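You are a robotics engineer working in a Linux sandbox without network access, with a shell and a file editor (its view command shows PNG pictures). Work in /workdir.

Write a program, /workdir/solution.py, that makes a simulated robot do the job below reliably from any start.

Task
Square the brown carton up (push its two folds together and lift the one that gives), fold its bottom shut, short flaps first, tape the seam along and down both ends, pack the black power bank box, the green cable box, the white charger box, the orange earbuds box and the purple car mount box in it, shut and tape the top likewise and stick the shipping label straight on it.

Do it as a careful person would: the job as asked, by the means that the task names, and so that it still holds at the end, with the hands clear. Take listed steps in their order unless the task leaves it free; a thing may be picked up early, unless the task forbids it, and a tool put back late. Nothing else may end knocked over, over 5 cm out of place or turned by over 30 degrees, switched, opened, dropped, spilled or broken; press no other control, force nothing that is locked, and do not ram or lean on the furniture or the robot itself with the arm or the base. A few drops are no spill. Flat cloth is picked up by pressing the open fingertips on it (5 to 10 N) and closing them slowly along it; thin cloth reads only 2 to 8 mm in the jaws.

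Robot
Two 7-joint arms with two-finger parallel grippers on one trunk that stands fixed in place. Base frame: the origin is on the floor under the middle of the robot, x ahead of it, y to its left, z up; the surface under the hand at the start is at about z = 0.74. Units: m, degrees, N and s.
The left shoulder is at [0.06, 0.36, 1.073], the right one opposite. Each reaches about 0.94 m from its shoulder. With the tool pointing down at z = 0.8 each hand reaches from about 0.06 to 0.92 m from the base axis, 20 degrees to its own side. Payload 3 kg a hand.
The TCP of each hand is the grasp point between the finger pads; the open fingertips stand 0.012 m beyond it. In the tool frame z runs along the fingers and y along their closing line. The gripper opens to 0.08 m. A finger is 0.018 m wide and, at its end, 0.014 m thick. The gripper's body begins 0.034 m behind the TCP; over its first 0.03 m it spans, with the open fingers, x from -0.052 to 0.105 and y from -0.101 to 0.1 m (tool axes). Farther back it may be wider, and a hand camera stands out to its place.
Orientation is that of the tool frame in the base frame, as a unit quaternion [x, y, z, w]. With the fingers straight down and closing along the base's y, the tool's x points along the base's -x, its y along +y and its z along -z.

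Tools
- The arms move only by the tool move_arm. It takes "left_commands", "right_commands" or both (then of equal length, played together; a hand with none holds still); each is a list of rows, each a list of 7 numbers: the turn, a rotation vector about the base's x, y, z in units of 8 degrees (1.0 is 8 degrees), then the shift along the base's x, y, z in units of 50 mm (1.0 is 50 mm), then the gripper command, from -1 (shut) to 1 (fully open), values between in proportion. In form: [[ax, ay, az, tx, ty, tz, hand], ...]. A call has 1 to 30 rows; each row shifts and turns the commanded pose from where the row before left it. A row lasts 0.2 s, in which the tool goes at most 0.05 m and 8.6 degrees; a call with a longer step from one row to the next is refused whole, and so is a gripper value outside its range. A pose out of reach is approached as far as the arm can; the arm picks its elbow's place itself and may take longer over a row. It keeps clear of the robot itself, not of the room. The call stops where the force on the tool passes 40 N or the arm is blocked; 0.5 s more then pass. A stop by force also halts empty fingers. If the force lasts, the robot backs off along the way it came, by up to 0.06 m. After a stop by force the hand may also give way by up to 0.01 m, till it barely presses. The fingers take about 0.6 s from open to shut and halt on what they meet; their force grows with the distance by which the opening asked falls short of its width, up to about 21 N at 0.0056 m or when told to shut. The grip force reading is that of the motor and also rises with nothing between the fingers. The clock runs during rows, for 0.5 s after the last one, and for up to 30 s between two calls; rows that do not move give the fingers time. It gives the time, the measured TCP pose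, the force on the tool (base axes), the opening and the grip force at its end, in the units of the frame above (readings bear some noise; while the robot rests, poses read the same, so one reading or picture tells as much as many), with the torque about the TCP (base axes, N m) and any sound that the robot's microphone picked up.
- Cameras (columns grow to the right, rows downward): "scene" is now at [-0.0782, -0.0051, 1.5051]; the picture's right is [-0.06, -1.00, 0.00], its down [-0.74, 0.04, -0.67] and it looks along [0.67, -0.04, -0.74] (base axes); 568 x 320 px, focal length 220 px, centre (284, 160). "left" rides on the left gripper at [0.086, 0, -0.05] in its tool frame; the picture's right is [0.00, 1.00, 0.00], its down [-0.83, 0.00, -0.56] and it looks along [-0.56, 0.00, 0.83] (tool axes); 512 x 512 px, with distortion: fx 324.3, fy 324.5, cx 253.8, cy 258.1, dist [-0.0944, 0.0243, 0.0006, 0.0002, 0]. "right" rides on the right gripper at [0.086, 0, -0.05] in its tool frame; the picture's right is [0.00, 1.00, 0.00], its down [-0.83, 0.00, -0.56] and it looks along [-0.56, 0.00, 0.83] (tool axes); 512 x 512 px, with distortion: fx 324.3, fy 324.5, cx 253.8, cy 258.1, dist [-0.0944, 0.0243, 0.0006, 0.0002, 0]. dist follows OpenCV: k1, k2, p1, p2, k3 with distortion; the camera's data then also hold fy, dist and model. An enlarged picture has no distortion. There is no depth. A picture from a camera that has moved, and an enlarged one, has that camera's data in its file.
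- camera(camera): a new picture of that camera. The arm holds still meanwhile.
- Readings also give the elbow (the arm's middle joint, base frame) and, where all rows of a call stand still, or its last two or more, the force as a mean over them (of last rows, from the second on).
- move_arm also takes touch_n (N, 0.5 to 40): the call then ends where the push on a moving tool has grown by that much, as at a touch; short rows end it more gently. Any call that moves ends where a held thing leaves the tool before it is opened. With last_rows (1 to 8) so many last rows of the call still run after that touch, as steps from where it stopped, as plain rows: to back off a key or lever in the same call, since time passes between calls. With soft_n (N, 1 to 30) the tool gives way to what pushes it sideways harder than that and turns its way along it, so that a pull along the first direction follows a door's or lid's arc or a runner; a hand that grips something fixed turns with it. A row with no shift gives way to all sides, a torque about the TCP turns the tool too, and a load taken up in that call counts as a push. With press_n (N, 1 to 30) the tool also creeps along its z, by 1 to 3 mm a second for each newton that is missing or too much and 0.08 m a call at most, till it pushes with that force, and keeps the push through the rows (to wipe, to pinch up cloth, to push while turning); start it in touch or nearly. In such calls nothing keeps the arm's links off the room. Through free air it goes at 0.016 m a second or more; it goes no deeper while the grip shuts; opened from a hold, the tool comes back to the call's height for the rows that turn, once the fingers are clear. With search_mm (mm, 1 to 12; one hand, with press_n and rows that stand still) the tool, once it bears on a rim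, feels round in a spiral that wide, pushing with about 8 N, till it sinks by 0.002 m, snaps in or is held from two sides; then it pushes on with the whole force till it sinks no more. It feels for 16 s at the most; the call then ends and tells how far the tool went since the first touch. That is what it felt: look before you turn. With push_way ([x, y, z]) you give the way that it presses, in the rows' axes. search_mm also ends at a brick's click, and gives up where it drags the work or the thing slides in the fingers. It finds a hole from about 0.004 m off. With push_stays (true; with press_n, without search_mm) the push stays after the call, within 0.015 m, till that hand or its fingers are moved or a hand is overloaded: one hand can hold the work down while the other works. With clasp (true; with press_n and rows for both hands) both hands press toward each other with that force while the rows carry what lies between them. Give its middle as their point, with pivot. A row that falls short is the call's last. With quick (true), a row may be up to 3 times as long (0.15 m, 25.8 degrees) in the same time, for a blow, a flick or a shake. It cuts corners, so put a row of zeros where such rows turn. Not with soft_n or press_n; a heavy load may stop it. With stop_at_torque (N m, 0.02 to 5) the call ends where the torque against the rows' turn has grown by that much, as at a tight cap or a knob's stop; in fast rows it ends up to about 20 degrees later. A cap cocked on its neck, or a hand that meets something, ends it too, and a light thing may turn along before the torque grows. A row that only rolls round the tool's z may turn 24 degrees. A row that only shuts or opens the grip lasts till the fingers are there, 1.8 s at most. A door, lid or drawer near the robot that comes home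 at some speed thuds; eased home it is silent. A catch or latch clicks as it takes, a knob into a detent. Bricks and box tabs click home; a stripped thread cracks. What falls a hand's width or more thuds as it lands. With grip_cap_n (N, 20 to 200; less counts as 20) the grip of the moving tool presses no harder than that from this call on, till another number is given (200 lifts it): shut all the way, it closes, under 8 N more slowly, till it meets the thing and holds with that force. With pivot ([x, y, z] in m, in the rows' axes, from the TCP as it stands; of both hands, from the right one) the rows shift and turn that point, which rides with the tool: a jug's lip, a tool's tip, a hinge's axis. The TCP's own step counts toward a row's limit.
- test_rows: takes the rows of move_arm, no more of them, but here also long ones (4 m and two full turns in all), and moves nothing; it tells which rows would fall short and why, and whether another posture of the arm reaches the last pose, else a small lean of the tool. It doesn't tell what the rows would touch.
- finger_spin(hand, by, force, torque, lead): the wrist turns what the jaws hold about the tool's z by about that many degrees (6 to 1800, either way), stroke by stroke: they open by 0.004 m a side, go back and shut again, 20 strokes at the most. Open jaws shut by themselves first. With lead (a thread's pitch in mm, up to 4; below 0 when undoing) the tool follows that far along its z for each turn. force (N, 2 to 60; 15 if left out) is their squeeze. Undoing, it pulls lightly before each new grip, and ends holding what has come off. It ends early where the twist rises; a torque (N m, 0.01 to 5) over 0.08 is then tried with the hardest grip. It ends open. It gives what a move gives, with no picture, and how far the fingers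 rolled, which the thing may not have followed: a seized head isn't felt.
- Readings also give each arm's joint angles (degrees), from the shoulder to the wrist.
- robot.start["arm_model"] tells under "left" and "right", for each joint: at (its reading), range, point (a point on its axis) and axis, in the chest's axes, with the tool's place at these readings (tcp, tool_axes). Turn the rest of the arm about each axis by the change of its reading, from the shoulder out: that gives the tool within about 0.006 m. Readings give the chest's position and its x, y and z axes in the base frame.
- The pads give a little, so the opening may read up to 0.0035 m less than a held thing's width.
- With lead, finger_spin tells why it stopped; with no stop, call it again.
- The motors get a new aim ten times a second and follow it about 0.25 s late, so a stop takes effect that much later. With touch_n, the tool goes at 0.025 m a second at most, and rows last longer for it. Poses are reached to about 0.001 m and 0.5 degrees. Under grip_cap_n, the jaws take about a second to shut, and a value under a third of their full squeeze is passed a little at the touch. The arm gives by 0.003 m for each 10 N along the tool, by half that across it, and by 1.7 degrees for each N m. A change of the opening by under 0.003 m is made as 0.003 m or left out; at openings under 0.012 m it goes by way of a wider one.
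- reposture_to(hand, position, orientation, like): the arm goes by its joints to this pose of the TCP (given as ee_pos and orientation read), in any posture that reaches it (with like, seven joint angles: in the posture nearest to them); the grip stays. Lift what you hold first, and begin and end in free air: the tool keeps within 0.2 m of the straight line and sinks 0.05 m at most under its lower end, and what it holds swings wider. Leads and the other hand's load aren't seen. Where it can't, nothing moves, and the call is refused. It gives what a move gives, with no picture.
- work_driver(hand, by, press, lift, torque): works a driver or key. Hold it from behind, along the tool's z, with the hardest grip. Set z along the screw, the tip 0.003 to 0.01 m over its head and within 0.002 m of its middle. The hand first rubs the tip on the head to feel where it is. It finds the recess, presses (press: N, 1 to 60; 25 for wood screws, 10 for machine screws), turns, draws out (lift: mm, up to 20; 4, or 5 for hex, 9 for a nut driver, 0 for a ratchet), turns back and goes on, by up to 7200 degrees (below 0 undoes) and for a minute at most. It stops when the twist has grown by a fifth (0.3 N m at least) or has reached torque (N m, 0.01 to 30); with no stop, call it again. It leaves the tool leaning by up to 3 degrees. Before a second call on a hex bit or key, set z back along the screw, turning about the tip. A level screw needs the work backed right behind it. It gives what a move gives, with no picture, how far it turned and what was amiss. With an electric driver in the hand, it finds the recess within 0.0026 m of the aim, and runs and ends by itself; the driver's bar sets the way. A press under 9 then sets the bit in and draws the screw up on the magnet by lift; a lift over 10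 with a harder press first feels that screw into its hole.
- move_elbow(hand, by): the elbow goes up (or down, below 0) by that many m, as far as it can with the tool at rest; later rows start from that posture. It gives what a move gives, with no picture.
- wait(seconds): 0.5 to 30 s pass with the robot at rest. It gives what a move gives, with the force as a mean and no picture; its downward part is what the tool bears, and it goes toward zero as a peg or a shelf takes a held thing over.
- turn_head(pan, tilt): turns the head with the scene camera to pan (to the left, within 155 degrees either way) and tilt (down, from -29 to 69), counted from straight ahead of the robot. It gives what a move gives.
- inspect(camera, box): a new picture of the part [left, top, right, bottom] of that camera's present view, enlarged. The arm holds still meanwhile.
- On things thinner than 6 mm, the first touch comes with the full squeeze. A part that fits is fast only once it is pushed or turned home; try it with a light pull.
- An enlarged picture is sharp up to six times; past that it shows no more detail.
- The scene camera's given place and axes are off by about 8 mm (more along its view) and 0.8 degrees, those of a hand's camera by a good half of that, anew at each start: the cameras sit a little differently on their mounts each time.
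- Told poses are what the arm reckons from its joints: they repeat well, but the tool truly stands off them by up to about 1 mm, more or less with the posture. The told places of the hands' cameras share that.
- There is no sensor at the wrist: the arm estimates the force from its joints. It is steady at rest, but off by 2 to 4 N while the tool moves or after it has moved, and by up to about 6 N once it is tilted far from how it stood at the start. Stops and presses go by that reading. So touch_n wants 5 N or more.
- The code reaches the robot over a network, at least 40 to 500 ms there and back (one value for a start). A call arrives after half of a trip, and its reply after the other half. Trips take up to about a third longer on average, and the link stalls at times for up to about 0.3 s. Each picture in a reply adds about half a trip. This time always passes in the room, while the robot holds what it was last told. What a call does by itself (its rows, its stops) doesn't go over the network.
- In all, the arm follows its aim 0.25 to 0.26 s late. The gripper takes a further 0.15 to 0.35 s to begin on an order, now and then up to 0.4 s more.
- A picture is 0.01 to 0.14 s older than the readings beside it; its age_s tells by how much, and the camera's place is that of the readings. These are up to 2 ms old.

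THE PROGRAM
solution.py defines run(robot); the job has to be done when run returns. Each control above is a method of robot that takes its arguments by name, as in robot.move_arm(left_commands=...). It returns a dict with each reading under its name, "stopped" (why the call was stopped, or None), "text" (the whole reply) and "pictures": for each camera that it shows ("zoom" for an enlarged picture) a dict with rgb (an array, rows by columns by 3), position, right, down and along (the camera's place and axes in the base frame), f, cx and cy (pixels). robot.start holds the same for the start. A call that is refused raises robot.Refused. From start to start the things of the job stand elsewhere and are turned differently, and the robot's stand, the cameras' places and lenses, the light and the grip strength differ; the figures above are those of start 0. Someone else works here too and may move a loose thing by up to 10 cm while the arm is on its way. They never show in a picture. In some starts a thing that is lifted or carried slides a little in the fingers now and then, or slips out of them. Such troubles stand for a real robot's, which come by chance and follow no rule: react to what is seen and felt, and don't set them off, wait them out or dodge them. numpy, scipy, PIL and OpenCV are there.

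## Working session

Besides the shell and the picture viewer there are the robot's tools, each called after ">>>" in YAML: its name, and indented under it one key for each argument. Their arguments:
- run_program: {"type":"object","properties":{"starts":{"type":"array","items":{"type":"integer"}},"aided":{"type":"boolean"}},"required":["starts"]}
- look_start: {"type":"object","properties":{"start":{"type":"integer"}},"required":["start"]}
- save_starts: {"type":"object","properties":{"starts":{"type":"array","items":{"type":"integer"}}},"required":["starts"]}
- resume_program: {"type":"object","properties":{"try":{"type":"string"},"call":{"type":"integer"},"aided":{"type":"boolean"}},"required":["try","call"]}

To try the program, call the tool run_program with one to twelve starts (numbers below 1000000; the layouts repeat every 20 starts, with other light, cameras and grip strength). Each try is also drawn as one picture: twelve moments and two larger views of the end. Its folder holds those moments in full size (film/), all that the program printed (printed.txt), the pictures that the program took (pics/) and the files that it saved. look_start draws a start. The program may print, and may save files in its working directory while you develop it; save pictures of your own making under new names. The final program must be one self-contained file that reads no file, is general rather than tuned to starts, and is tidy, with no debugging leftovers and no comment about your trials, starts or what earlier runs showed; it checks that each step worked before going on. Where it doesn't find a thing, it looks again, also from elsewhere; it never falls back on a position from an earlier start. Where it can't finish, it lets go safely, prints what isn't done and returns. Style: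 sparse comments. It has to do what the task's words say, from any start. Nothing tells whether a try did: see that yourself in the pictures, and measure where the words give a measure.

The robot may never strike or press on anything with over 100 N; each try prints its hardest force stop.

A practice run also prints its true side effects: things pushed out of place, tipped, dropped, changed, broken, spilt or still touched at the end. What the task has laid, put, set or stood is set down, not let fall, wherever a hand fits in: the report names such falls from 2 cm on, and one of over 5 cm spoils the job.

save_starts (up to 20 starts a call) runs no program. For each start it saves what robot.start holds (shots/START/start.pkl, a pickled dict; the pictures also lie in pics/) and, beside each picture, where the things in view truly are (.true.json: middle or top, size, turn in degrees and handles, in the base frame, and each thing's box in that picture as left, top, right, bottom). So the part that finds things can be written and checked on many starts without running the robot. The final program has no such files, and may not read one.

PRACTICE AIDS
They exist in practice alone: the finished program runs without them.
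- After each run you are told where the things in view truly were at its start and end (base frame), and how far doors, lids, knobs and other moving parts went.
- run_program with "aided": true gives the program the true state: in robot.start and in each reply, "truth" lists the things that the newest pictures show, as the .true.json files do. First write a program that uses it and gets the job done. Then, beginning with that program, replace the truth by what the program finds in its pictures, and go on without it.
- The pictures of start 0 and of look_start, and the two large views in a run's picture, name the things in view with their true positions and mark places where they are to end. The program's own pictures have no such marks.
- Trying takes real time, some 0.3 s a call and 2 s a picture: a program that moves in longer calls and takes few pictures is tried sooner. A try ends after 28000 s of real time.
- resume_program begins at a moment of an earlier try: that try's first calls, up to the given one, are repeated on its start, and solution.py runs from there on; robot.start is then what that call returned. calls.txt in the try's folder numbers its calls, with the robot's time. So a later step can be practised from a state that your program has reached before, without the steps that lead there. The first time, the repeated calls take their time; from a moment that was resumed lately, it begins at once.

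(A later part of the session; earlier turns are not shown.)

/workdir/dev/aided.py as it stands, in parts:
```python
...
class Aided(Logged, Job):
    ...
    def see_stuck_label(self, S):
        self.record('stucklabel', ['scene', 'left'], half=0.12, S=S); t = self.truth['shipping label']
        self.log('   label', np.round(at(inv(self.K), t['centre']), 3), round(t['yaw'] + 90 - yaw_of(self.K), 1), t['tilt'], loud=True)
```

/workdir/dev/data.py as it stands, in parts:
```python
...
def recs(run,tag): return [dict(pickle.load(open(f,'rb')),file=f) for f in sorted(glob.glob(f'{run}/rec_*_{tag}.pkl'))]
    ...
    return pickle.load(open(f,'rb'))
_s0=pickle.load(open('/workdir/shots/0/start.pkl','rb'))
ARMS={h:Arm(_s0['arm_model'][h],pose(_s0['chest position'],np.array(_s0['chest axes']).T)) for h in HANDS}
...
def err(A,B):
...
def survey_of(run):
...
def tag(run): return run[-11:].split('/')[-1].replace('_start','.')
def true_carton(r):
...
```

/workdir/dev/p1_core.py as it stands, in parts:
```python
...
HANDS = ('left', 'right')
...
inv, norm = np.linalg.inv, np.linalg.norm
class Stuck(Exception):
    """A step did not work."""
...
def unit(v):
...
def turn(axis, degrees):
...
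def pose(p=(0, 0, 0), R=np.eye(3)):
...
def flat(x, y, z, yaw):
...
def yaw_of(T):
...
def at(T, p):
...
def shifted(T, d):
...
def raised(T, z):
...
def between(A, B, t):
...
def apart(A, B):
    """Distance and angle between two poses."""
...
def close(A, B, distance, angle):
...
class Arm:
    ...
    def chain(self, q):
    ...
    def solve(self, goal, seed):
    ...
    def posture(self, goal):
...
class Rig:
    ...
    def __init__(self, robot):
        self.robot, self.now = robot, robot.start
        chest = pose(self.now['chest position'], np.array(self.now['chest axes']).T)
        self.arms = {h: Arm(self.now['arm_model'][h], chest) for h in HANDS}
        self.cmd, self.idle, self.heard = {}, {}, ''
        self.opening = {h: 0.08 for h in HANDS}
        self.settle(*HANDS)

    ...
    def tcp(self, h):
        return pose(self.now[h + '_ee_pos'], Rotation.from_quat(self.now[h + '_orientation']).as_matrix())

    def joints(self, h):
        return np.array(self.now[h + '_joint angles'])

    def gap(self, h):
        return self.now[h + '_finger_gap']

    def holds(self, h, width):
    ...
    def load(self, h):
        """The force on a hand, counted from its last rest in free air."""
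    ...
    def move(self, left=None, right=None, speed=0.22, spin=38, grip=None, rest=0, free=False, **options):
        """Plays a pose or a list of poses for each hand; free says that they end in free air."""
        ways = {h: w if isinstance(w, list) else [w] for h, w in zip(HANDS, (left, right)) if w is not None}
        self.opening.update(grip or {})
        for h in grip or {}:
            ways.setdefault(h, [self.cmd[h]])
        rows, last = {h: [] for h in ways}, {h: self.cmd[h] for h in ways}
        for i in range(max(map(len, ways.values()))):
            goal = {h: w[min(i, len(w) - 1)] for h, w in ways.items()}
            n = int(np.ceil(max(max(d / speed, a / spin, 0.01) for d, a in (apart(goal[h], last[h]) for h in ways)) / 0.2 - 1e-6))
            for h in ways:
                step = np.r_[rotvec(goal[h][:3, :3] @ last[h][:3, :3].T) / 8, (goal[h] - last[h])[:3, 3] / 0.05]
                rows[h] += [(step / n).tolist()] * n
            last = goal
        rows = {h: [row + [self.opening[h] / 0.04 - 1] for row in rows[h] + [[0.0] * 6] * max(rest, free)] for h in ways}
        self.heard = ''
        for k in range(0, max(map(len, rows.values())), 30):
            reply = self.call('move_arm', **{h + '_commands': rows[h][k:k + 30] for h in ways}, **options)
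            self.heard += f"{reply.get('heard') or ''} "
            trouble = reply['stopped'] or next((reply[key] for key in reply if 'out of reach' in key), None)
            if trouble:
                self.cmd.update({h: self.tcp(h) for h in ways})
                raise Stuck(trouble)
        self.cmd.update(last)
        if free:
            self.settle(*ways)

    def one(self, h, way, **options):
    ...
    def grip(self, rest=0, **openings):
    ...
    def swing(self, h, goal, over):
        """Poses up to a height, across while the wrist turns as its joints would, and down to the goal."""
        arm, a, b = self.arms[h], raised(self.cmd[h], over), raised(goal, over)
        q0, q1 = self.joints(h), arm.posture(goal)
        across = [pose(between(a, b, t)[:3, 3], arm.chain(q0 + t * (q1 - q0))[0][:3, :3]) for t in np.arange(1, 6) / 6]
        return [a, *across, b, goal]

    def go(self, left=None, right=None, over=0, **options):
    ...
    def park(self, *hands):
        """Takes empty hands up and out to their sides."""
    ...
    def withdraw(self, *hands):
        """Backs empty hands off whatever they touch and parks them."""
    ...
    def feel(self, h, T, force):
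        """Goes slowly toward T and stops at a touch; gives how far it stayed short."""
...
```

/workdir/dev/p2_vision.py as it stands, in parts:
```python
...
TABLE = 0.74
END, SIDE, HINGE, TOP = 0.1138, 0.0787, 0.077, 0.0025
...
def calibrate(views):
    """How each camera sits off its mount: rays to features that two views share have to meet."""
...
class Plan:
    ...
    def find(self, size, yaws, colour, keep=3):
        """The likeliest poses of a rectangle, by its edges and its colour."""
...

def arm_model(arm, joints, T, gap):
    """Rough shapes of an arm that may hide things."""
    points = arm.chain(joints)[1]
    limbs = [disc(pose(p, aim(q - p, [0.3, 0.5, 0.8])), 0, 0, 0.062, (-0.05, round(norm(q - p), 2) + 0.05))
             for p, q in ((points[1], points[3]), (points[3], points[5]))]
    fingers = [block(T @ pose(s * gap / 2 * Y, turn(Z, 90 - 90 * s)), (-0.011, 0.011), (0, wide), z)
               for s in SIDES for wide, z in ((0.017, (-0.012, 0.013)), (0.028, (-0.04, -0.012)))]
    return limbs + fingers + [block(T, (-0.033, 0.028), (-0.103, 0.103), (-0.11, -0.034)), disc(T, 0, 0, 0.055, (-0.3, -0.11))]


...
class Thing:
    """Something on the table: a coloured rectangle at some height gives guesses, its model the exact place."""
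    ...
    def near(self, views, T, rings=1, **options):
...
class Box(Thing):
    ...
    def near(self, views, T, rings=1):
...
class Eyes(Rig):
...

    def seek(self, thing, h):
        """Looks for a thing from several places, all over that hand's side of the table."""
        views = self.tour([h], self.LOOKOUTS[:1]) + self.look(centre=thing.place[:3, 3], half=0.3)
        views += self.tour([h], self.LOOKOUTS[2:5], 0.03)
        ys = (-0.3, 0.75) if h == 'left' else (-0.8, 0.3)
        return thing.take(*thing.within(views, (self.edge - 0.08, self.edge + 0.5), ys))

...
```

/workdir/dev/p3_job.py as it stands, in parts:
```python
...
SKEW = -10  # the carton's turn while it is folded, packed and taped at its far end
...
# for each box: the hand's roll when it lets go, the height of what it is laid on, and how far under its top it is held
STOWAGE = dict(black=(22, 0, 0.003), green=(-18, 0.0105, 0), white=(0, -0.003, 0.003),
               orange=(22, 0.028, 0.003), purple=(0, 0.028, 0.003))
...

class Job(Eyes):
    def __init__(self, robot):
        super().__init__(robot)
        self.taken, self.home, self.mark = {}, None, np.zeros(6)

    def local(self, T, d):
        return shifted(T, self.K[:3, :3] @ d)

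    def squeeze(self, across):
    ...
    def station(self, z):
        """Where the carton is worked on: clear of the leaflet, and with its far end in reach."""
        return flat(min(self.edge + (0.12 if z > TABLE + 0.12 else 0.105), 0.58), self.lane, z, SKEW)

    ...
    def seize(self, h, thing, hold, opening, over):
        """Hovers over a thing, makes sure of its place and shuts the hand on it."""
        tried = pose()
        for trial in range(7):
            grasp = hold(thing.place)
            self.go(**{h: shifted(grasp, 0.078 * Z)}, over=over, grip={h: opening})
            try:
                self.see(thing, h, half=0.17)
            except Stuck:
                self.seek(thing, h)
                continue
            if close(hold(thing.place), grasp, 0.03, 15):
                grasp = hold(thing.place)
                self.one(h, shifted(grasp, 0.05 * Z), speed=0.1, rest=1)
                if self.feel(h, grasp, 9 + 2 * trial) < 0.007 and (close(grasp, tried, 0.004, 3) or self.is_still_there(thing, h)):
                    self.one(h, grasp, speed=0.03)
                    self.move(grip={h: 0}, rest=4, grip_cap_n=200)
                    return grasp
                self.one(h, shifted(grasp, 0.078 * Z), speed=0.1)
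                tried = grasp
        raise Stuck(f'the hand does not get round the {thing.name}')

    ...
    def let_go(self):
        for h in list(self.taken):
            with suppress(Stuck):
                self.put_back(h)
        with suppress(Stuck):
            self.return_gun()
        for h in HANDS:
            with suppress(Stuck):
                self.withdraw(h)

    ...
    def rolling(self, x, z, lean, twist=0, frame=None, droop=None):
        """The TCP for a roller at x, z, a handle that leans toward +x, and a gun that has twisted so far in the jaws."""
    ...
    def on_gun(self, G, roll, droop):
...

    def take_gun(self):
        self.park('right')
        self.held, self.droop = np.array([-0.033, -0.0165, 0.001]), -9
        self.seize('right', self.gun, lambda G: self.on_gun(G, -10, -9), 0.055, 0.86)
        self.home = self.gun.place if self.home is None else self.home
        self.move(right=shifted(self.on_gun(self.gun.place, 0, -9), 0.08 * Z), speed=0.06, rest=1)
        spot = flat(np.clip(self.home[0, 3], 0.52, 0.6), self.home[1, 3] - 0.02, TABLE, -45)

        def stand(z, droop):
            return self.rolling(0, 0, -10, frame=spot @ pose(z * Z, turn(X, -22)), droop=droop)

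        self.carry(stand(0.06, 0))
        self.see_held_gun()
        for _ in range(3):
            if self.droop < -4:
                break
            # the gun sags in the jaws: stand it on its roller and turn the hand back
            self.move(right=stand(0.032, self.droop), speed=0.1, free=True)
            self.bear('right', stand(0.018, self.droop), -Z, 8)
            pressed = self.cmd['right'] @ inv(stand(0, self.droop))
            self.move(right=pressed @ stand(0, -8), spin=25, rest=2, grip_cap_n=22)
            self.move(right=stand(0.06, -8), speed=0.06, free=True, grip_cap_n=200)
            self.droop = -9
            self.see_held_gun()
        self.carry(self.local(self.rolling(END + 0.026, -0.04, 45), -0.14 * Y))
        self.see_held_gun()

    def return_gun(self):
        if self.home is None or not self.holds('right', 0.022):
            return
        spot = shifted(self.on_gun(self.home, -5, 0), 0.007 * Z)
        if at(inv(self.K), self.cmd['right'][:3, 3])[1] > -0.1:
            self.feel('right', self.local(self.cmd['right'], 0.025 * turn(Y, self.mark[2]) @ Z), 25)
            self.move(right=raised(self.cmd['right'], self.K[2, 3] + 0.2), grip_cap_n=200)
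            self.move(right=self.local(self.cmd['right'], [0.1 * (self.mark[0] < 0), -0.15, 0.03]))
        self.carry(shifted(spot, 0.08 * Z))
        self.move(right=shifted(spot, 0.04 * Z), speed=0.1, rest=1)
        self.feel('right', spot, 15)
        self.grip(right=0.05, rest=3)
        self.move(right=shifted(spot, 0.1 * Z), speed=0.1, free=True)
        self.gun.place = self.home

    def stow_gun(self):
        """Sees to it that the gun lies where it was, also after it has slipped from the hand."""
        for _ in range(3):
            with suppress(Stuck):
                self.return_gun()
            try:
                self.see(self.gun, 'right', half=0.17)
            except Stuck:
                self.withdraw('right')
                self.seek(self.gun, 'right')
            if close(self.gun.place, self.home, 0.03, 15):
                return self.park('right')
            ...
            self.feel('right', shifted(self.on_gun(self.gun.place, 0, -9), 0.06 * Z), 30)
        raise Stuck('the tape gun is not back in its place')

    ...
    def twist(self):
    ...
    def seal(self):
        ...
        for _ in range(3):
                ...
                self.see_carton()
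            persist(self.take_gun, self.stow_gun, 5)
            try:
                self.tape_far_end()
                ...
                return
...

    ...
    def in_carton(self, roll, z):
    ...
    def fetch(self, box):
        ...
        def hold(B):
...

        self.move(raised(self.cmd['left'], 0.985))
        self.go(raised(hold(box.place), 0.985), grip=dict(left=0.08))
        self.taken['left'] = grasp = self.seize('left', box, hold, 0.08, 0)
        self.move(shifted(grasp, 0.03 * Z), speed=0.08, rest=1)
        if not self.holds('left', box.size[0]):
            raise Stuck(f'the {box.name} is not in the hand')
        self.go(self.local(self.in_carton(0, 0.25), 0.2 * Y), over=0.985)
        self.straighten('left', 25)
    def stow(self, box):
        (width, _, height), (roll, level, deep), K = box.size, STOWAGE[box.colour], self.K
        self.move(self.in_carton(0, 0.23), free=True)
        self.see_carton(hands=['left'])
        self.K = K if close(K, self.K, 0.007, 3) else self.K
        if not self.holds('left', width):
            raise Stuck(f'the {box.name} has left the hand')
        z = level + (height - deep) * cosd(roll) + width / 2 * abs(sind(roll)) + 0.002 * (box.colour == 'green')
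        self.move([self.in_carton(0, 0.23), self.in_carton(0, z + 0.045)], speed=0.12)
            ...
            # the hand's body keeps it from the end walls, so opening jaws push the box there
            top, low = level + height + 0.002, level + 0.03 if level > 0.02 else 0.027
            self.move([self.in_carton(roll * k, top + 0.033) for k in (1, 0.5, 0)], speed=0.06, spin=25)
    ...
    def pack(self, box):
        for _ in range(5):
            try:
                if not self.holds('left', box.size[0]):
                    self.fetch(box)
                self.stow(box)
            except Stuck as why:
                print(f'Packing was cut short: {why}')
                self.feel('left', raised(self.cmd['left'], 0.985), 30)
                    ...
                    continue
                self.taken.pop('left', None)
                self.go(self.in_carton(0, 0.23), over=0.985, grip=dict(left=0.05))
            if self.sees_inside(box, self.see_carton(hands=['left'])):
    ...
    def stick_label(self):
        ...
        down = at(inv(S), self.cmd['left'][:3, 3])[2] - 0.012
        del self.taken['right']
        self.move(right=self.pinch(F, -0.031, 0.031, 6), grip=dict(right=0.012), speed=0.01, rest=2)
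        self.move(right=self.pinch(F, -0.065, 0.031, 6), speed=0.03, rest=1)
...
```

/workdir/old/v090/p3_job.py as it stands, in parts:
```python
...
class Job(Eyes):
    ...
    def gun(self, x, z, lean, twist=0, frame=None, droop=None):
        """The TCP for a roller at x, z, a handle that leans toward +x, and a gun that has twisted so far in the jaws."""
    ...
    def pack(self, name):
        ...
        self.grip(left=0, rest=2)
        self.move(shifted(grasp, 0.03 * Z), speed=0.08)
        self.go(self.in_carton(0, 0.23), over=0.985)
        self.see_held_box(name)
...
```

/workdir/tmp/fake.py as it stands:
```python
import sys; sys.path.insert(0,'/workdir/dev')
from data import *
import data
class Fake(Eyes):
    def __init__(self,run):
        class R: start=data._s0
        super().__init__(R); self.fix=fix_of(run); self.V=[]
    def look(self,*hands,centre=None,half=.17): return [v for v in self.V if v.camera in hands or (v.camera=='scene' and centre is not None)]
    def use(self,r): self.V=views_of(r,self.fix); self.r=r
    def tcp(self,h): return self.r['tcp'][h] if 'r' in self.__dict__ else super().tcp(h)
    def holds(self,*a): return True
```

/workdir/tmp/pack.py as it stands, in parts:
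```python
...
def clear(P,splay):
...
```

```bash
cd /workdir; python3 - <<'E'
import re
def sub(path, pairs):
    s=open(path).read()
    for a,b in pairs:
        assert s.count(a)==1,(s.count(a),a)
        s=s.replace(a,b)
    open(path,'w').write(s)
s=open('dev/p3_job.py').read()
def cut(a,b): return s[s.index(a):s.index(b)]
sub('dev/p3_job.py',[
(cut("STOWAGE = dict(","class Job(Eyes):"),'''STOWAGE = dict(black=(22, 0, 0.003), green=(-18, 0.012, 0), white=(0, -0.003, 0.003), orange=(22, 0.028, 0.003), purple=(0, 0.03, 0.003))


def persist(step, recover, tries=3):
    for trial in range(tries):
        try:
            if trial:
                recover()
            return step()
        except Stuck as why:
            if trial == tries - 1:
                raise
            print(f'Trying again: {why}')


'''),
(cut("            try:\n                self.see(thing, h, half=0.17)","        raise Stuck(f'the hand does not get round"),'''            if close(hold(self.find(thing, h)), grasp, 0.03, 15) and close(self.cmd[h], grasp, 0.1, 15):
                grasp = hold(thing.place)
                self.one(h, shifted(grasp, 0.05 * Z), speed=0.1, rest=1)
                if self.feel(h, grasp, 9 + 2 * trial) < 0.007 and (close(grasp, tried, 0.004, 3) or self.is_still_there(thing, h)):
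                    self.move(grip={h: 0}, rest=4, grip_cap_n=200)
                    if self.holds(h, thing.size[0]):
                        return grasp
                    self.grip(**{h: opening}, rest=2)
                self.one(h, shifted(grasp, 0.078 * Z), speed=0.1)
                tried = grasp
'''),
('''    def take_gun(self):
        self.park('right')
        self.held, self.droop = np.array([-0.033, -0.0165, 0.001]), -9
        self.seize('right', self.gun, lambda G: self.on_gun(G, -10, -9), 0.055, 0.86)
        self.home = self.gun.place if self.home is None else self.home
        self.move(right=shifted(self.on_gun(self.gun.place, 0, -9), 0.08 * Z), speed=0.06, rest=1)
''','''    def lift_gun(self):
        self.held, self.droop = np.array([-0.033, -0.0165, 0.001]), -9
        self.seize('right', self.gun, lambda G: self.on_gun(G, -10, -9), 0.055, 0.86)
        self.home = self.gun.place if self.home is None else self.home
        self.move(right=shifted(self.on_gun(self.gun.place, 0, -9), 0.08 * Z), speed=0.06, rest=1)

    def take_gun(self):
        self.park('right')
        self.lift_gun()
'''),
('''        if self.home is None or not self.holds('right', 0.022):
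            return
''','''        if self.home is None or not self.holds('right', 0.022):
            return self.withdraw('right')
'''),
("0.025 * turn(Y, self.mark[2]) @ Z), 25)","0.015 * turn(Y, self.mark[2]) @ Z), 25)"),
("self.K[2, 3] + 0.2), grip_cap_n=200)","self.K[2, 3] + 0.22), grip_cap_n=200)"),
("        self.gun.place = self.home\n",""),
(cut("        for _ in range(3):\n            with suppress(Stuck):\n                self.return_gun()","        raise Stuck('the tape gun is not back"),'''        for _ in range(5):
            with suppress(Stuck):
                self.return_gun()
                if close(self.find(self.gun, 'right'), self.home, 0.02, 12):
                    return self.park('right')
                self.lift_gun()
'''),
("        self.feel('right', spot, 15)\n","        self.feel('right', spot, 15)\n        self.gun.place = self.home\n"),
("            persist(self.take_gun, self.stow_gun, 5)\n","            self.home = None\n            persist(self.take_gun, self.return_gun, 6)\n"),
('''        self.move(raised(self.cmd['left'], 0.985))
        self.go(raised(hold(box.place), 0.985), grip=dict(left=0.08))
''','''        self.go(raised(hold(box.place), 0.985), over=0.985, grip=dict(left=0.08))
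'''),
('''        self.move(shifted(grasp, 0.03 * Z), speed=0.08, rest=1)
        if not self.holds('left', box.size[0]):
            raise Stuck(f'the {box.name} is not in the hand')
''','''        self.move(shifted(grasp, 0.03 * Z), speed=0.08)
'''),
('''        (width, _, height), (roll, level, deep), K = box.size, STOWAGE[box.colour], self.K
        self.move(self.in_carton(0, 0.23), free=True)
        self.see_carton(hands=['left'])
        self.K = K if close(K, self.K, 0.007, 3) else self.K
''','''        (width, _, height), (roll, level, deep), known = box.size, STOWAGE[box.colour], (self.K, self.flaps)
        self.move(self.in_carton(0, 0.23), free=True)
        with suppress(Stuck):
            self.see_carton(hands=['left'])
        if close(known[0], self.K, 0.007, 3):
            self.K, self.flaps = known  # the box in the hand makes this look the rougher one
'''),
(" + 0.002 * (box.colour == 'green')",""),
("top, low = level + height + 0.002, ","top, low = level + height, "),
('''        with suppress(Stuck):
            self.return_gun()
        for h in HANDS:
            with suppress(Stuck):
                self.withdraw(h)
''','''        for step in (self.return_gun, partial(self.park, 'right'), partial(self.withdraw, 'left')):
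            with suppress(Stuck):
                step()
'''),
])
sub('dev/p2_vision.py',[
('''    def seek(self, thing, h):
        """Looks for a thing from several places, all over that hand's side of the table."""
''','''    def find(self, thing, h):
        """Looks for a thing from where a hand is; failing that, from several places all over its side of the table."""
        with suppress(Stuck):
            return self.see(thing, h, half=0.17)
        self.one(h, raised(self.cmd[h], 1.0))
''')])
sub('dev/p1_core.py',[
('''        across = [pose(''','''        if apart(a, b)[1] < 30 and abs(q1 - q0)[6] < 60:
            return [a, between(a, b, 0.5), b, goal]
        across = [pose(''')])
E
cat > dev/p4_dev.py <<'E'


# ---- practice only: logging
import pickle, sys, time, traceback


def traced(name):
    def method(self, *a, **k):
        self.log('=====', name, getattr(a[0], 'name', '') if a else '', f'#{self.calls}', time.strftime('%H:%M:%S'))
        if name in ('square_up', 'shut_bottom', 'seal', 'flip', 'pack', 'shut_top', 'stick_label'):
            self.save(f'{self.calls}')
        self.stage = name
        try:
            return getattr(super(Logged, self), name)(*a, **k)
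        except Exception as e:
            if not hasattr(e, 'told'):
                e.told = True
                self.log('   !!', name, repr(e)[:200], '' if isinstance(e, Stuck) else traceback.format_exc()[-900:])
            raise
    return method


class Logged(Job):
    def __init__(self, robot):
        self.calls, self.truth, self.stage, self.pics = 0, {}, '', []
        self.file = open('log.txt', 'a')
        self.note(robot.start)
        super().__init__(robot)

    def log(self, *a):
        print(*a, file=self.file, flush=True)

    def note(self, r):
        for t in r.get('truth') or []:
            self.truth[t['name']] = dict(t, call=self.calls)

    def save(self, name):
        d = {k: v for k, v in self.__dict__.items() if k not in ('robot', 'arms', 'file', 'mat', 'blank', 'gun', 'label', 'boxes', 'head', 'pics', 'now')}
        pickle.dump((d, [t.place for t in (self.mat, self.blank, self.gun, self.label, *self.boxes)]), open(f'ck_{name}.pkl', 'wb'))

    def call(self, name, **kw):
        try:
            r = super().call(name, **kw)
        except Stuck as e:
            self.log('   !!', e)
            raise
        self.calls += 1
        self.note(r)
        if name in ('camera', 'inspect'):
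            self.pics.append(dict(list(r['pictures'].values())[0], cam=kw['camera']))
        if name == 'reposture_to':
            self.log(f'#{self.calls} repose', kw['hand'], np.round(kw['like']).astype(int).tolist(), np.round(self.joints(kw['hand'])).astype(int).tolist(), r['stopped'])
        extra = {k: str(v)[:150] for k, v in r.items() if not k.startswith(('left_', 'right_', 'chest', 'head', 'left joints', 'right joints', 'stopped in', 'stops so'))
                 and k not in ('time', 'text', 'pictures', 'truth', 'heard', 'camera', 'zoom') and v}
        if extra:
            self.log('   extra', extra)
        if r.get('heard') and not set(r['heard'].replace(',', ' ').split()) <= {'rip', 'snap'}:
            self.log(f"   !! #{self.calls} heard {r['heard']}")
        return r

    def move(self, left=None, right=None, **kw):
        ways = {h: w[-1] if isinstance(w, list) else w for h, w in zip(HANDS, (left, right)) if w is not None}
        for h in kw.get('grip') or {}:
            ways.setdefault(h, self.cmd[h])
        idle, failed = dict(self.idle), True
        try:
            super().move(left, right, **kw)
            failed = False
        finally:
            f = sys._getframe(1)
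            while f.f_code.co_name in ('pairs', 'one', 'go', 'grip', 'track', 'move'):
                f = f.f_back
            o = f"#{self.calls} t{self.now['time']:.0f} {f.f_code.co_name}:{f.f_lineno}"
            for h, goal in ways.items():
                T = self.tcp(h)
                e = np.round((T - goal)[:3, 3] * 1000).astype(int)
                F = np.array(self.now[h + '_contact_force']) - idle[h]
                o += f" | {h[0]} {np.round(T[:3, 3], 3).tolist()} e{e.tolist()} {apart(T, goal)[1]:.0f}d F{np.round(F, 1).tolist()} g{self.gap(h) * 1000:.1f}"
                if 'grip_cap_n' in kw:
                    o += f" N{self.now[h + '_grasp_force']}"
                if kw.get('free') or failed:
                    o += ' q' + str(np.round(self.joints(h)).astype(int).tolist())
            self.log(o.replace(', ', ','), self.heard.strip())

    def track(self, *marks, **kw):
        heard = super().track(*marks, **kw)
        self.log(f"      mark {np.round(self.mark, 4).tolist()} M{self.now['right_moment'][1]} tw{self.twist():.1f} {heard}")
        return heard

    def look(self, *hands, **kw):
        first, self.pics = self.calls, []
        views = super().look(*hands, **kw)
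        f = sys._getframe(1)
        pickle.dump(dict(tag=f.f_code.co_name, stage=self.stage, pics=self.pics, truth={n: t for n, t in self.truth.items() if t['call'] > first},
                         tcp={h: self.tcp(h) for h in HANDS}, joints={h: self.joints(h) for h in HANDS}, gap={h: self.gap(h) for h in HANDS},
                         fix=self.fix, guess=getattr(self, 'K', None), flaps=list(getattr(self, 'flaps', [])), held=getattr(self, 'held', None),
                         droop=getattr(self, 'droop', None), places={t.name: t.place for t in (self.mat, self.blank, self.gun, self.label, *self.boxes)}),
                    open(f'rec_{first:03d}_{f.f_code.co_name}.pkl', 'wb'))
        return views

    def true(self, name, since=8):
        t = self.truth.get({'flat carton': 'brown carton', 'tape gun': 'red tape gun', 'label': 'shipping label', 'mat': 'picking mat'}.get(name, name))
        return t if t and t['call'] > self.calls - since else None

    def tell(self, thing, since=8):
        t, T = self.true(thing.name, since), thing.place
        if T is None:
            return f'{thing.name} none'
        o = f'{thing.name.split()[0]} {np.round(T[:2, 3], 3).tolist()} {yaw_of(T):.0f} s{getattr(thing, "score", 0):.2f}'
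        if t:
            o += f" err {np.round((T[:2, 3] - t['centre'][:2]) * 1000).astype(int).tolist()} {(yaw_of(T) - t['yaw'] + 45) % 90 - 45:.1f} t{t['tilt']}"
        return o.replace(', ', ',')

    def take_stock(self, views):
        try:
            super().take_stock(views)
        finally:
            for t in (self.mat, self.blank, self.gun, self.label, *self.boxes):
                self.log('   stock', self.tell(t, 99))
            self.log('   stock', getattr(self, 'edge', None), getattr(self, 'bound', None))

    def see(self, thing, *hands, **kw):
        old = thing.place
        try:
            return super().see(thing, *hands, **kw)
        finally:
            self.log('   saw', self.tell(thing), '' if close(old, thing.place, 0.015, 8) else '!! moved %.3f %.0f' % apart(old, thing.place))

    def is_still_there(self, thing, h):
        ok = super().is_still_there(thing, h)
        self.log('   still', self.tell(thing), '' if ok else '!! no')
        return ok

    def see_tube(self, T):
        found = super().see_tube(T)
        self.log('   tube', np.round((found - T)[:2, 3], 4), round(yaw_of(found) - yaw_of(T), 1))
        return found

    def see_carton(self, *a, **k):
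        old, first = self.K, self.calls
        views = super().see_carton(*a, **k)
        o = f'   carton {np.round(self.K[:2, 3], 3).tolist()} {yaw_of(self.K):.1f} flaps {np.round(self.flaps).astype(int).tolist()} looks {len(views)}'
        seen = {n: t for n, t in self.truth.items() if t['call'] > first}
        if 'brown carton inside' in seen:
            t = seen['brown carton inside']
            D = inv(flat(*t['top'][:2], 0, (t['yaw'] + 90) % 180 - 90)) @ self.K
            o += f' err {np.round(D[:2, 3] * 1000).astype(int).tolist()} {yaw_of(D):.1f}'
        flaps = [None] * 4
        for n, f in seen.items():
            if n.endswith('flap') and ('bottom' in n) == (self.K[2, 3] > 0.88):
                c = at(inv(self.K), f.get('centre', f.get('top')))
                flaps[(0 if c[1] > 0 else 1) if 'back' in n or 'front' in n else (2 if c[0] < 0 else 3)] = round(f['now'])
        self.log((o + (f' true {flaps}' if seen else '')).replace(', ', ','), '' if close(old, self.K, 0.02, 6) else '!! moved %.3f %.0f' % apart(old, self.K))
        return views

    def see_held_gun(self):
        super().see_held_gun()
        o, t = f'   held {np.round(self.held * 1000, 1).tolist()} {self.droop:.1f}', self.true('tape gun', 3)
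        if t:
            T, c, h = self.tcp('right'), np.array(t['centre']), np.array(t['handles'][0])
            v = T[:3, 1]
            u = unit(c - h - 0.0164 * v)
            for _ in range(3):
                v = unit(v - u * (u @ v))
                u = unit(c - h - 0.0164 * v)
            v = unit(v - u * (u @ v))
            g = inv(pose(c, np.column_stack([u, v, np.cross(u, v)]))) @ T
            o += f' true {np.round(g[:3, 3] * 1000, 1).tolist()} {np.degrees(np.arcsin(g[0, 2])):.1f}'
        self.log(o)

    def sees_inside(self, box, views):
        ok, t = super().sees_inside(box, views), self.true(box.name)
        self.log('   inside', box.colour, '' if ok else '!! no',
                 (np.round(at(inv(self.K), t['centre']) + 0.095 * Z, 3).tolist(), round(t['yaw'] - yaw_of(self.K)), t['tilt']) if t else '')
        return ok

    def see_tape(self):
        along, ends = super().see_tape()
        self.log('   tape', ''.join('.x'[int(k)] for k in along + ends), '' if all(along + ends) else '!!')
        return along, ends

    def see_held_label(self, S):
        off, t = super().see_held_label(S), self.true('label')
        self.log('   label off', np.round(off[:2, 3], 3), round(yaw_of(off), 1), (np.round(at(inv(S), t['centre']), 3), round(t['yaw'] + 90 - yaw_of(S), 1)) if t else '')
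        return off


for _name in ('survey square_up open_blank shut_bottom fold_shorts fold_longs seal take_gun tape_far_end make_room tape_near_end stow_gun '
              'flip splay pack shut_top unsplay take_label stick_label let_go step_back').split():
    setattr(Logged, _name, traced(_name))
_take = Thing.take


def _scored(self, place, score):
    self.score = score
    return _take(self, place, score)


Thing.take, Job = _scored, Logged
E
cat > dev/build.py <<'E'
import sys
parts=[open(f'/workdir/dev/{p}.py').read() for p in ('p1_core','p2_vision','p3_job')]
strip=lambda s:s.split('\n',2)[2]
p2,p3=strip(parts[1]),strip(parts[2])
c2,r2=p2.split('\n\n\n',1); c3,r3=p3.split('\n\n\n',1)
head,r1=parts[0].split('\n\n\n',1)
s=head+'\n\n'+c2+'\n'+c3+'\n\n\n'+r1+'\n\n'+r2+'\n\n'+r3
if 'dev' in sys.argv: s+=open('/workdir/dev/p4_dev.py').read()
open('/workdir/solution.py','w').write(s); compile(s,'s','exec'); print(len(s.split('\n')),'lines')
E
cat > dev/lg <<'E'
#!/bin/bash
# lg run firstcall lastcall [grep]
awk -v a=$2 -v b=$3 '/^#[0-9]+/{n=substr($1,2)+0} n>=a&&n<=b' /workdir/runs/$1/log.txt | grep -E "${4:-.}" | cut -c1-${W:-200}
E
python3 dev/build.py dev; python3 -m pyflakes solution.py 2>&1 | head; df -h /workdir | tail -1; du -sh runs; free -g | head -2; sed -n 1,40p solution.py
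```

```text
1642 lines
python3.13: No module named pyflakes
/dev/vda        252G  4.1G   78G   5% /
2.6G	runs
               total        used        free      shared  buff/cache   available
Mem:               3           0           3           0           0           3
"""Squares up a flat carton, tapes its bottom, packs five boxes, tapes its top and labels it."""
from contextlib import suppress
from functools import lru_cache, partial
from itertools import combinations, product

import cv2
import numpy as np
from scipy.optimize import least_squares
from scipy.spatial.transform import Rotation

HANDS = ('left', 'right')
SIDES = (1, -1)
X, Y, Z = np.eye(3)
inv, norm = np.linalg.inv, np.linalg.norm

TABLE = 0.74
END, SIDE, HINGE, TOP = 0.1138, 0.0787, 0.077, 0.0025
ROLLER = np.array([0.1415, -0.0505, 0])
BOXES = {'black power bank box': (0.056, 0.1, 0.028), 'green cable box': (0.042, 0.1, 0.024),
         'white charger box': (0.052, 0.07, 0.034), 'orange earbuds box': (0.052, 0.052, 0.03),
         'purple car mount box': (0.05, 0.062, 0.034)}
CAMERAS = (*HANDS, 'scene')
# log green, log red over green, log blue over green; and their spreads
COLOURS = {'black': ((4.2, 0.02, 0), (0.6, 0.1, 0.1)), 'green': ((4.9, -0.6, -0.36), (0.7, 0.3, 0.2)),
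           'white': ((5.5, 0.02, -0.02), (0.25, 0.07, 0.07)), 'orange': ((4.9, 0.52, -0.95), (0.7, 0.18, 0.3)),
           'purple': ((4.6, 0.38, 0.3), (0.7, 0.2, 0.16)), 'red': ((4.4, 0.8, -0.06), (0.7, 0.25, 0.12)),
           'brown': ((4.9, 0.23, -0.3), (0.4, 0.08, 0.09)), 'blue': ((5.1, -0.08, 0.06), (0.4, 0.06, 0.06))}
SKEW = -10  # the carton's turn while it is folded, packed and taped at its far end
PITCH = 27  # the lean of the hand that packs
# for each box: the hand's roll when it lets go, the height of what it is laid on, and how far under its top it is held
STOWAGE = dict(black=(22, 0, 0.003), green=(-18, 0.012, 0), white=(0, -0.003, 0.003), orange=(22, 0.028, 0.003), purple=(0, 0.03, 0.003))


class Stuck(Exception):
    """A step did not work."""


def sind(degrees):
    return np.sin(np.radians(degrees))
```

```bash
cd /workdir; cat > tmp/mock.py <<'E'
import sys,pickle,random,os; sys.path.insert(0,'/workdir'); os.chdir('/tmp')
import solution as S
from solution import *
s0=pickle.load(open('/workdir/shots/0/start.pkl','rb'))
P=float(sys.argv[1])
class R:
    class Refused(Exception): pass
    def __init__(s):
        s.start=s0; s.now={k:v for k,v in s0.items() if k not in('pictures','text')}; s.n=0; s.rows=0
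        s.arms={h:Arm(s0['arm_model'][h],pose(s0['chest position'],np.array(s0['chest axes']).T)) for h in HANDS}
    def put(s,h,T,seed=None):
        s.now[h+'_ee_pos']=T[:3,3].tolist(); s.now[h+'_orientation']=Rotation.from_matrix(T[:3,:3]).as_quat().tolist()
        q,m=s.arms[h].solve(T,s.now[h+'_joint angles'] if seed is None else seed); s.now[h+'_joint angles']=q.tolist()
        if m>.004 and not P: print('unreach',h,T[:3,3].round(3),round(m,3),[f.name for f in __import__('traceback').extract_stack()][-7:-3])
    def move_arm(s,**k):
        s.n+=1; s.now=dict(s.now,stopped=None,heard='rip' if random.random()>P*10 else None)
        assert len({len(k[h+'_commands']) for h in HANDS if h+'_commands' in k})==1
        for h in HANDS:
            T=pose(s.now[h+'_ee_pos'],Rotation.from_quat(s.now[h+'_orientation']).as_matrix())
            for i,r in enumerate(k.get(h+'_commands',[])):
                assert norm(r[3:6])<=1.0001 and norm(r[:3])<=1.075 and abs(r[6])<=1,r
                T=pose(T[:3,3]+np.array(r[3:6])*.05,Rotation.from_rotvec(np.array(r[:3])*8,degrees=True).as_matrix()@T[:3,:3]); s.now[h+'_finger_gap']=(r[6]+1)*.04
                if i%5==4: s.put(h,T)
            if h+'_commands' in k: s.put(h,T)
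        if random.random()<P: s.now['stopped']='mock'
        return s.now
    def reposture_to(s,hand,position,orientation,like):
        s.now=dict(s.now); s.put(hand,pose(position,Rotation.from_quat(orientation).as_matrix()),like); return s.now
class M(S.Job):
    def look(s,*a,**k): return []
    def take_stock(s,v):
        s.edge=e=float(os.environ.get('E',.38)); d=float(os.environ.get('D',.05)); s.bound=.19+d; s.lane=np.clip(0,s.bound-.27,s.bound-.21)
        s.mat.place=flat(e+.205,.305+d,.748,0); s.blank.place=flat(e+.16,.04+d,.74,5); s.gun.place=flat(e+.2,-.33+d,.769,8); s.label.place=flat(e+.2,-.5+d,.815,0)
        for b,(x,y) in zip(s.boxes,((.11,.25),(.2,.36),(.23,.25),(.31,.36),(.33,.25))): b.place=flat(e+x,y+d,.748+b.size[2],random.choice((0,180)))
    def see(s,t,*a,**k):
        if random.random()<P*3: raise Stuck('unseen')
        return t.place
    def find(s,t,h): return s.see(t)
    def is_still_there(s,*a): return random.random()>P*10
    def see_tube(s,T): return T
    def see_carton(s,*e,**k): s.flaps=list(np.r_[e,s.flaps[len(e):]]); return []
    def see_held_gun(s): s.droop=5 if random.random()<.3 else -9
    def sees_inside(s,*a): return random.random()>P*10
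    def see_tape(s):
        s.go(s.K @ pose([0.095, 0.12, 0.08], aim(-Z, X + 0.7 * Y)), over=s.K[2, 3] + 0.16); s.park('left')
        return [random.random()>P*30]*9,[random.random()>P*10]*4
    def see_held_label(s,S): return pose()
    def see_stuck_label(s,S): pass
    def holds(s,h,w): return s.opening[h]==0 and random.random()>P*5
    def bear(s,h,T,*a): s.one(h,T)
    def squeeze(s,a): return 9
S.Job=M
for seed in range(int(sys.argv[2])):
    random.seed(seed); r=R(); S.run(r); print(seed,r.n)
E
export OMP_NUM_THREADS=1 OPENBLAS_NUM_THREADS=1; python3 dev/build.py; (time python3 tmp/mock.py 0 1) 2>&1 | tail; E=.48 D=.15 python3 tmp/mock.py 0 1 | tail;  E=.28 D=0 python3 tmp/mock.py 0 1 | tail; python3 tmp/mock.py 0.006 8 2>&1 | grep -v "^Trying\|cut short" | cut -c1-120| tail -20
cat > tmp/b.py <<'E'
from fake import *
import resource
run=sorted(glob.glob('/workdir/runs/090*'))[0]; print(resource.getrusage(0).ru_maxrss//1024)
e=Fake(run); V,t=survey_of(run); print(resource.getrusage(0).ru_maxrss//1024); t0=time.time(); calibrate(V); print(resource.getrusage(0).ru_maxrss//1024); e.take_stock(V); print(time.time()-t0,resource.getrusage(0).ru_maxrss//1024)
E
cd tmp; python3 b.py; nproc; free -m
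```

```text
1443 lines
The carton is packed, taped and labelled.
0 326

real	0m3.770s
user	0m3.627s
sys	0m0.051s
unreach right [0.863 0.019 0.884] 0.025 ['run', 'seal', 'tape_far_end', 'move']
unreach right [0.847 0.022 0.884] 0.005 ['seal', 'tape_far_end', 'track', 'move']
unreach right [0.847 0.022 0.884] 0.009 ['seal', 'tape_far_end', 'track', 'move']
unreach right [0.847 0.022 0.884] 0.012 ['seal', 'tape_far_end', 'track', 'move']
unreach right [0.847 0.022 0.884] 0.015 ['seal', 'tape_far_end', 'track', 'move']
unreach right [0.847 0.022 0.884] 0.018 ['seal', 'tape_far_end', 'track', 'move']
unreach right [0.847 0.022 0.902] 0.022 ['seal', 'tape_far_end', 'track', 'move']
unreach right [0.847 0.022 0.902] 0.022 ['seal', 'tape_far_end', 'track', 'move']
The carton is packed, taped and labelled.
0 335
unreach left [0.288 0.17  0.969] 0.032 ['shut_top', 'persist', 'fold_shorts', 'move']
unreach left [0.288 0.17  0.969] 0.032 ['shut_top', 'persist', 'fold_shorts', 'move']
The carton is packed, taped and labelled.
0 329
The carton is packed, taped and labelled.
3 514
Stopped: mock. Not done: sticking the label on.
4 401
The carton is packed, taped and labelled.
5 367
Traceback (most recent call last):
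  File "/workdir/tmp/mock.py", line 54, in <module>
    random.seed(seed); r=R(); S.run(r); print(seed,r.n)
                              ~~~~~^^^
  File "/workdir/solution.py", line 1436, in run
    steps[0][1]()
    ~~~~~~~~~~~^^
  File "/workdir/solution.py", line 1350, in pack
    self.stow(box)
    ~~~~~~~~~^^^^^
  File "/workdir/solution.py", line 1333, in stow
    del self.taken['left']
        ~~~~~~~~~~^^^^^^^^
KeyError: 'left'
93
152
226
24.137932777404785 236
1
               total        used        free      shared  buff/cache   available
Mem:            3984         359        3512          13         343        3625
Swap:              0           0           0
```

```bash
cd /workdir; for r in 21 22 25 26 27 30 31 32 43 44 55 57; do echo $r $(grep -h '^edge' runs/090_start$r/log.txt) $(grep FAILED runs/090_start$r/log.txt | cut -c1-110); done; for r in 25 32 57 44; do grep -h "tape_far_end:225" runs/090_start$r/log.txt | cut -c1-150; done; grep -h -E "fold_shorts:(12[0-9])" runs/090_start{21,57,32}/log.txt | grep " q" | grep -v "g0.0" | cut -c1-220; cat > tmp/b.py <<'E'
from fake import *
sys.path.insert(0,'/workdir/dev')
from p3_job import *
class R: start=data._s0
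j=Job(R); j.held,j.droop=np.array([-.034,-.0165,.001]),-9
print(j.arms['right'].range.T)
for z in (.917,.843):
  for x,y in ((.58,.07),(.58,0),(.56,.07),(.535,.07),(.535,-.02)):
    j.K=flat(x,y,z,-10); o=[]
    for lean,tw,d in ((45,0,.026),(45,7,.01),(38,7,.01)):
        T=j.rolling(END+d,-.058,lean,tw); q=j.arms['right'].posture(T); o+=[np.round(apart(j.arms['right'].chain(q)[0],T),3).tolist(),q.round().astype(int).tolist()]
    print(z,x,y,str(o).replace(' ',''))
E
cd tmp; python3 b.py
```

```text
21 edge 0.33 side 0.0
22 edge 0.43000000000000005 side 0.1 FAILED 18 <lambda> Stuck('stopped in row 4 (left hand): the force on the tool passed its limit at 40 N (the re
25 edge 0.33 side 0.0
26 edge 0.48000000000000004 side 0.1 FAILED 7 tape_far_end Stuck('row 6 (row 6: the arm is stretched; short by 0.009 m and 3.0 degrees)') []
27 edge 0.43000000000000005 side 0.0 FAILED 6 take_gun Stuck('stopped in row 16 (right hand): the held thing left the tool; the commanded pose is n
30 edge 0.33 side 0.0 FAILED 2 open_blank Stuck('stopped in row 6 (left hand): the force on the tool passed its limit at 40 N (the r
31 edge 0.43000000000000005 side 0.05 FAILED 11 return_gun Stuck('stopped in row 10 (right hand): the force on the tool passed its limit at 40 N (th
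32 edge 0.33 side 0.05
43 edge 0.38 side -0.05 FAILED 22 take_gun Stuck('stopped in row 10 (right hand): the held thing left the tool; the commanded pose is
44 edge 0.48000000000000004 side 0.1 FAILED 22 take_gun Stuck('stopped in row 18 (right hand): the held thing left the tool; the commanded pose is
55 edge 0.43000000000000005 side 0.15000000000000002 FAILED 15 <lambda> Stuck('stopped in row 6 (left hand): the arm was blocked (forearm on something outside); th
57 edge 0.28 side 0.0
#106 t188 tape_far_end:225 | r [0.749,-0.08,0.957] e[0,0,0] 1d F[0.3,0.3,-1.3] g22.1 q[-6,44,18,96,105,70,79] 
#330 t623 tape_far_end:225 | r [0.707,-0.091,0.884] e[0,1,0] 0d F[-1.6,-0.1,1.7] g22.1 q[-11,49,22,104,106,71,68] 
#107 t180 tape_far_end:225 | r [0.752,-0.054,0.959] e[0,1,0] 0d F[1.3,-1.2,0.3] g22.1 q[-12,49,30,94,102,63,77] 
#335 t604 tape_far_end:225 | r [0.722,-0.073,0.886] e[0,0,0] 0d F[6.0,0.3,2.8] g21.8 q[-10,51,24,100,106,67,69] 
#108 t164 tape_far_end:225 | r [0.687,-0.075,0.96] e[0,0,0] 0d F[-0.6,-2.5,1.0] g22.0 q[4,35,7,112,115,78,74] 
#333 t554 tape_far_end:225 | r [0.674,-0.083,0.887] e[0,0,0] 0d F[1.0,-0.2,2.0] g22.0 q[-10,46,21,110,110,75,64] 
#109 t174 tape_far_end:225 | r [0.895,-0.037,0.959] e[-1,0,1] 0d F[-0.8,0.8,-1.8] g21.8 q[4,88,37,24,70,58,111] 
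[[-164.  -99. -164.    6. -164.  -33. -209.]
 [ 164.   99.  164.  174.  164.  179.  119.]]
0.917 0.58 0.07 [[0.0,0.001],[5,74,28,46,89,56,99],[0.0,0.0],[3,68,27,56,93,55,101],[0.0,0.0],[2,64,27,62,96,56,92]]
0.917 0.58 0 [[0.0,0.0],[-3,68,26,57,90,61,96],[0.0,0.0],[-3,63,25,65,94,61,99],[0.0,0.0],[-4,59,24,70,96,62,91]]
0.917 0.56 0.07 [[0.0,0.0],[3,68,27,58,94,56,93],[0.0,0.0],[2,63,26,65,97,56,96],[0.0,0.0],[1,60,26,70,99,57,88]]
0.917 0.535 0.07 [[0.0,0.0],[1,62,26,68,98,57,87],[0.0,0.0],[1,58,26,74,102,57,91],[0.0,0.0],[0,55,25,78,103,58,84]]
0.917 0.535 -0.02 [[0.0,0.0],[-6,57,23,76,97,65,87],[0.0,0.0],[-6,54,23,82,99,64,92],[0.0,0.0],[-7,50,22,86,101,66,84]]
0.843 0.58 0.07 [[0.0,0.061],[9,92,35,25,76,57,103],[0.0,0.0],[5,79,28,47,90,56,99],[0.0,0.0],[3,74,28,55,93,57,89]]
0.843 0.58 0 [[0.0,0.0],[-1,79,27,48,87,62,95],[0.0,0.0],[-3,74,26,58,91,61,97],[0.0,0.0],[-4,69,25,64,93,63,88]]
0.843 0.56 0.07 [[0.0,0.0],[4,79,28,49,90,57,91],[0.0,0.0],[3,73,27,58,95,57,94],[0.0,0.0],[2,69,27,64,97,58,85]]
0.843 0.535 0.07 [[0.0,0.0],[2,72,27,61,96,58,85],[0.0,0.0],[1,68,27,68,99,58,88],[0.0,0.0],[0,64,26,73,101,59,80]]
0.843 0.535 -0.02 [[0.0,0.0],[-6,67,24,70,94,65,84],[0.0,0.0],[-7,63,24,76,97,65,88],[0.0,0.0],[-7,59,23,81,98,66,80]]
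```

```bash
cd /workdir; python3 - <<'E'
s=open('dev/p3_job.py').read()
s=s.replace("flat(min(self.edge + (0.12 if z > TABLE + 0.12 else 0.105), 0.58), self.lane, z, SKEW)","flat(min(self.edge + 0.12, 0.58) - 0.015 * (z < TABLE + 0.12), self.lane, z, SKEW)")
s=s.replace("        del self.taken['left']\n","        self.taken.clear()\n").replace("        del self.taken['right']\n","        self.taken.clear()\n").replace("                self.taken.pop('left', None)\n","                self.taken.clear()\n")
open('dev/p3_job.py','w').write(s)
E
cat > tmp/b.py <<'E'
from fake import *
for run in sorted(glob.glob('/workdir/runs/090*')):
    e=Fake(run); e.go=e.park=lambda *a,**k:0; o=[tag(run)]
    for r in recs(run,'carton'):
        if r['stage'] in (11,27):
            e.use(r); e.K,e.flaps=r['guess'],list(r['flaps']); a,b=e.see_tape(); o+=[''.join('.x'[int(k)] for k in a+b),err(e.K,true_carton(r)[0])]
    for r in recs(run,'stucklabel'):
        e.use(r); e.see_stuck_label(r['S']); o+=[e.label.near(e.V,r['S'])[1]]
    for r in recs(run,'label'):
        e.use(r); e.label.place=r['guess']; e.see(e.label,'right',half=.12); o+=[err(e.label.place,r['guess'])]
    for r in recs(run,'gun'):
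        e.use(r); e.gun.place=r['guess']; e.find(e.gun,'right'); o+=[e.is_still_there(e.gun,'right')]
    print(*o)
E
cd tmp; python3 b.py; cd ..; python3 dev/build.py dev
```

```text
090.21 xxxxxxxxxxx.. [-2.5 -0.8 -0.4] xxxxxxxxxxx.. [ 2.  -0.8  0.3] 0.9541980801253364 [-0.  -0.4  0. ] [-0.4 -0.  -0. ] True True True True
090.22 xxxxxxxxxxx.. [-1.4 -0.7  0.3] True True
090.25 xxxxxxxxxxx.. [-3.6 -0.3 -0.5] xxxxxxxxxxx.. [ 2.1 -0.5 -0.2] 0.9749565220572054 [ 0.6  0.4 -0.5] [ 0.6  0.8 -0.5] True True True True
090.26 True
090.27 True
090.30
090.31 True
090.32 xxxxxxxxxxx.. [-4.5 -0.4 -0.4] xxxxxxxxxxx.. [-0.8 -0.5 -0.5] 0.9456998460078341 [-1.2 -1.1 -0.5] [-1.4 -1.5 -0.8] True True True True
090.43 xxxxxxxxxxx.. [-2.2  0.7 -0.3] True True True
090.44 xxxxxxxxxxx.. [-0.3  0.4 -0.3] True True True
090.55 xxxxxxxxxxx.. [-3.6  0.3 -0. ] True True
090.57 xxxxxxxxxxx.. [ 0.4 -0.7  0.2] xxxxxxxxx.... [ 0.8 -1.2  0.3] 0.9227453538612258 [ 1.3 -1.5 -0.1] [ 0.1 -0.4 -0.2] True True True True
1642 lines
```

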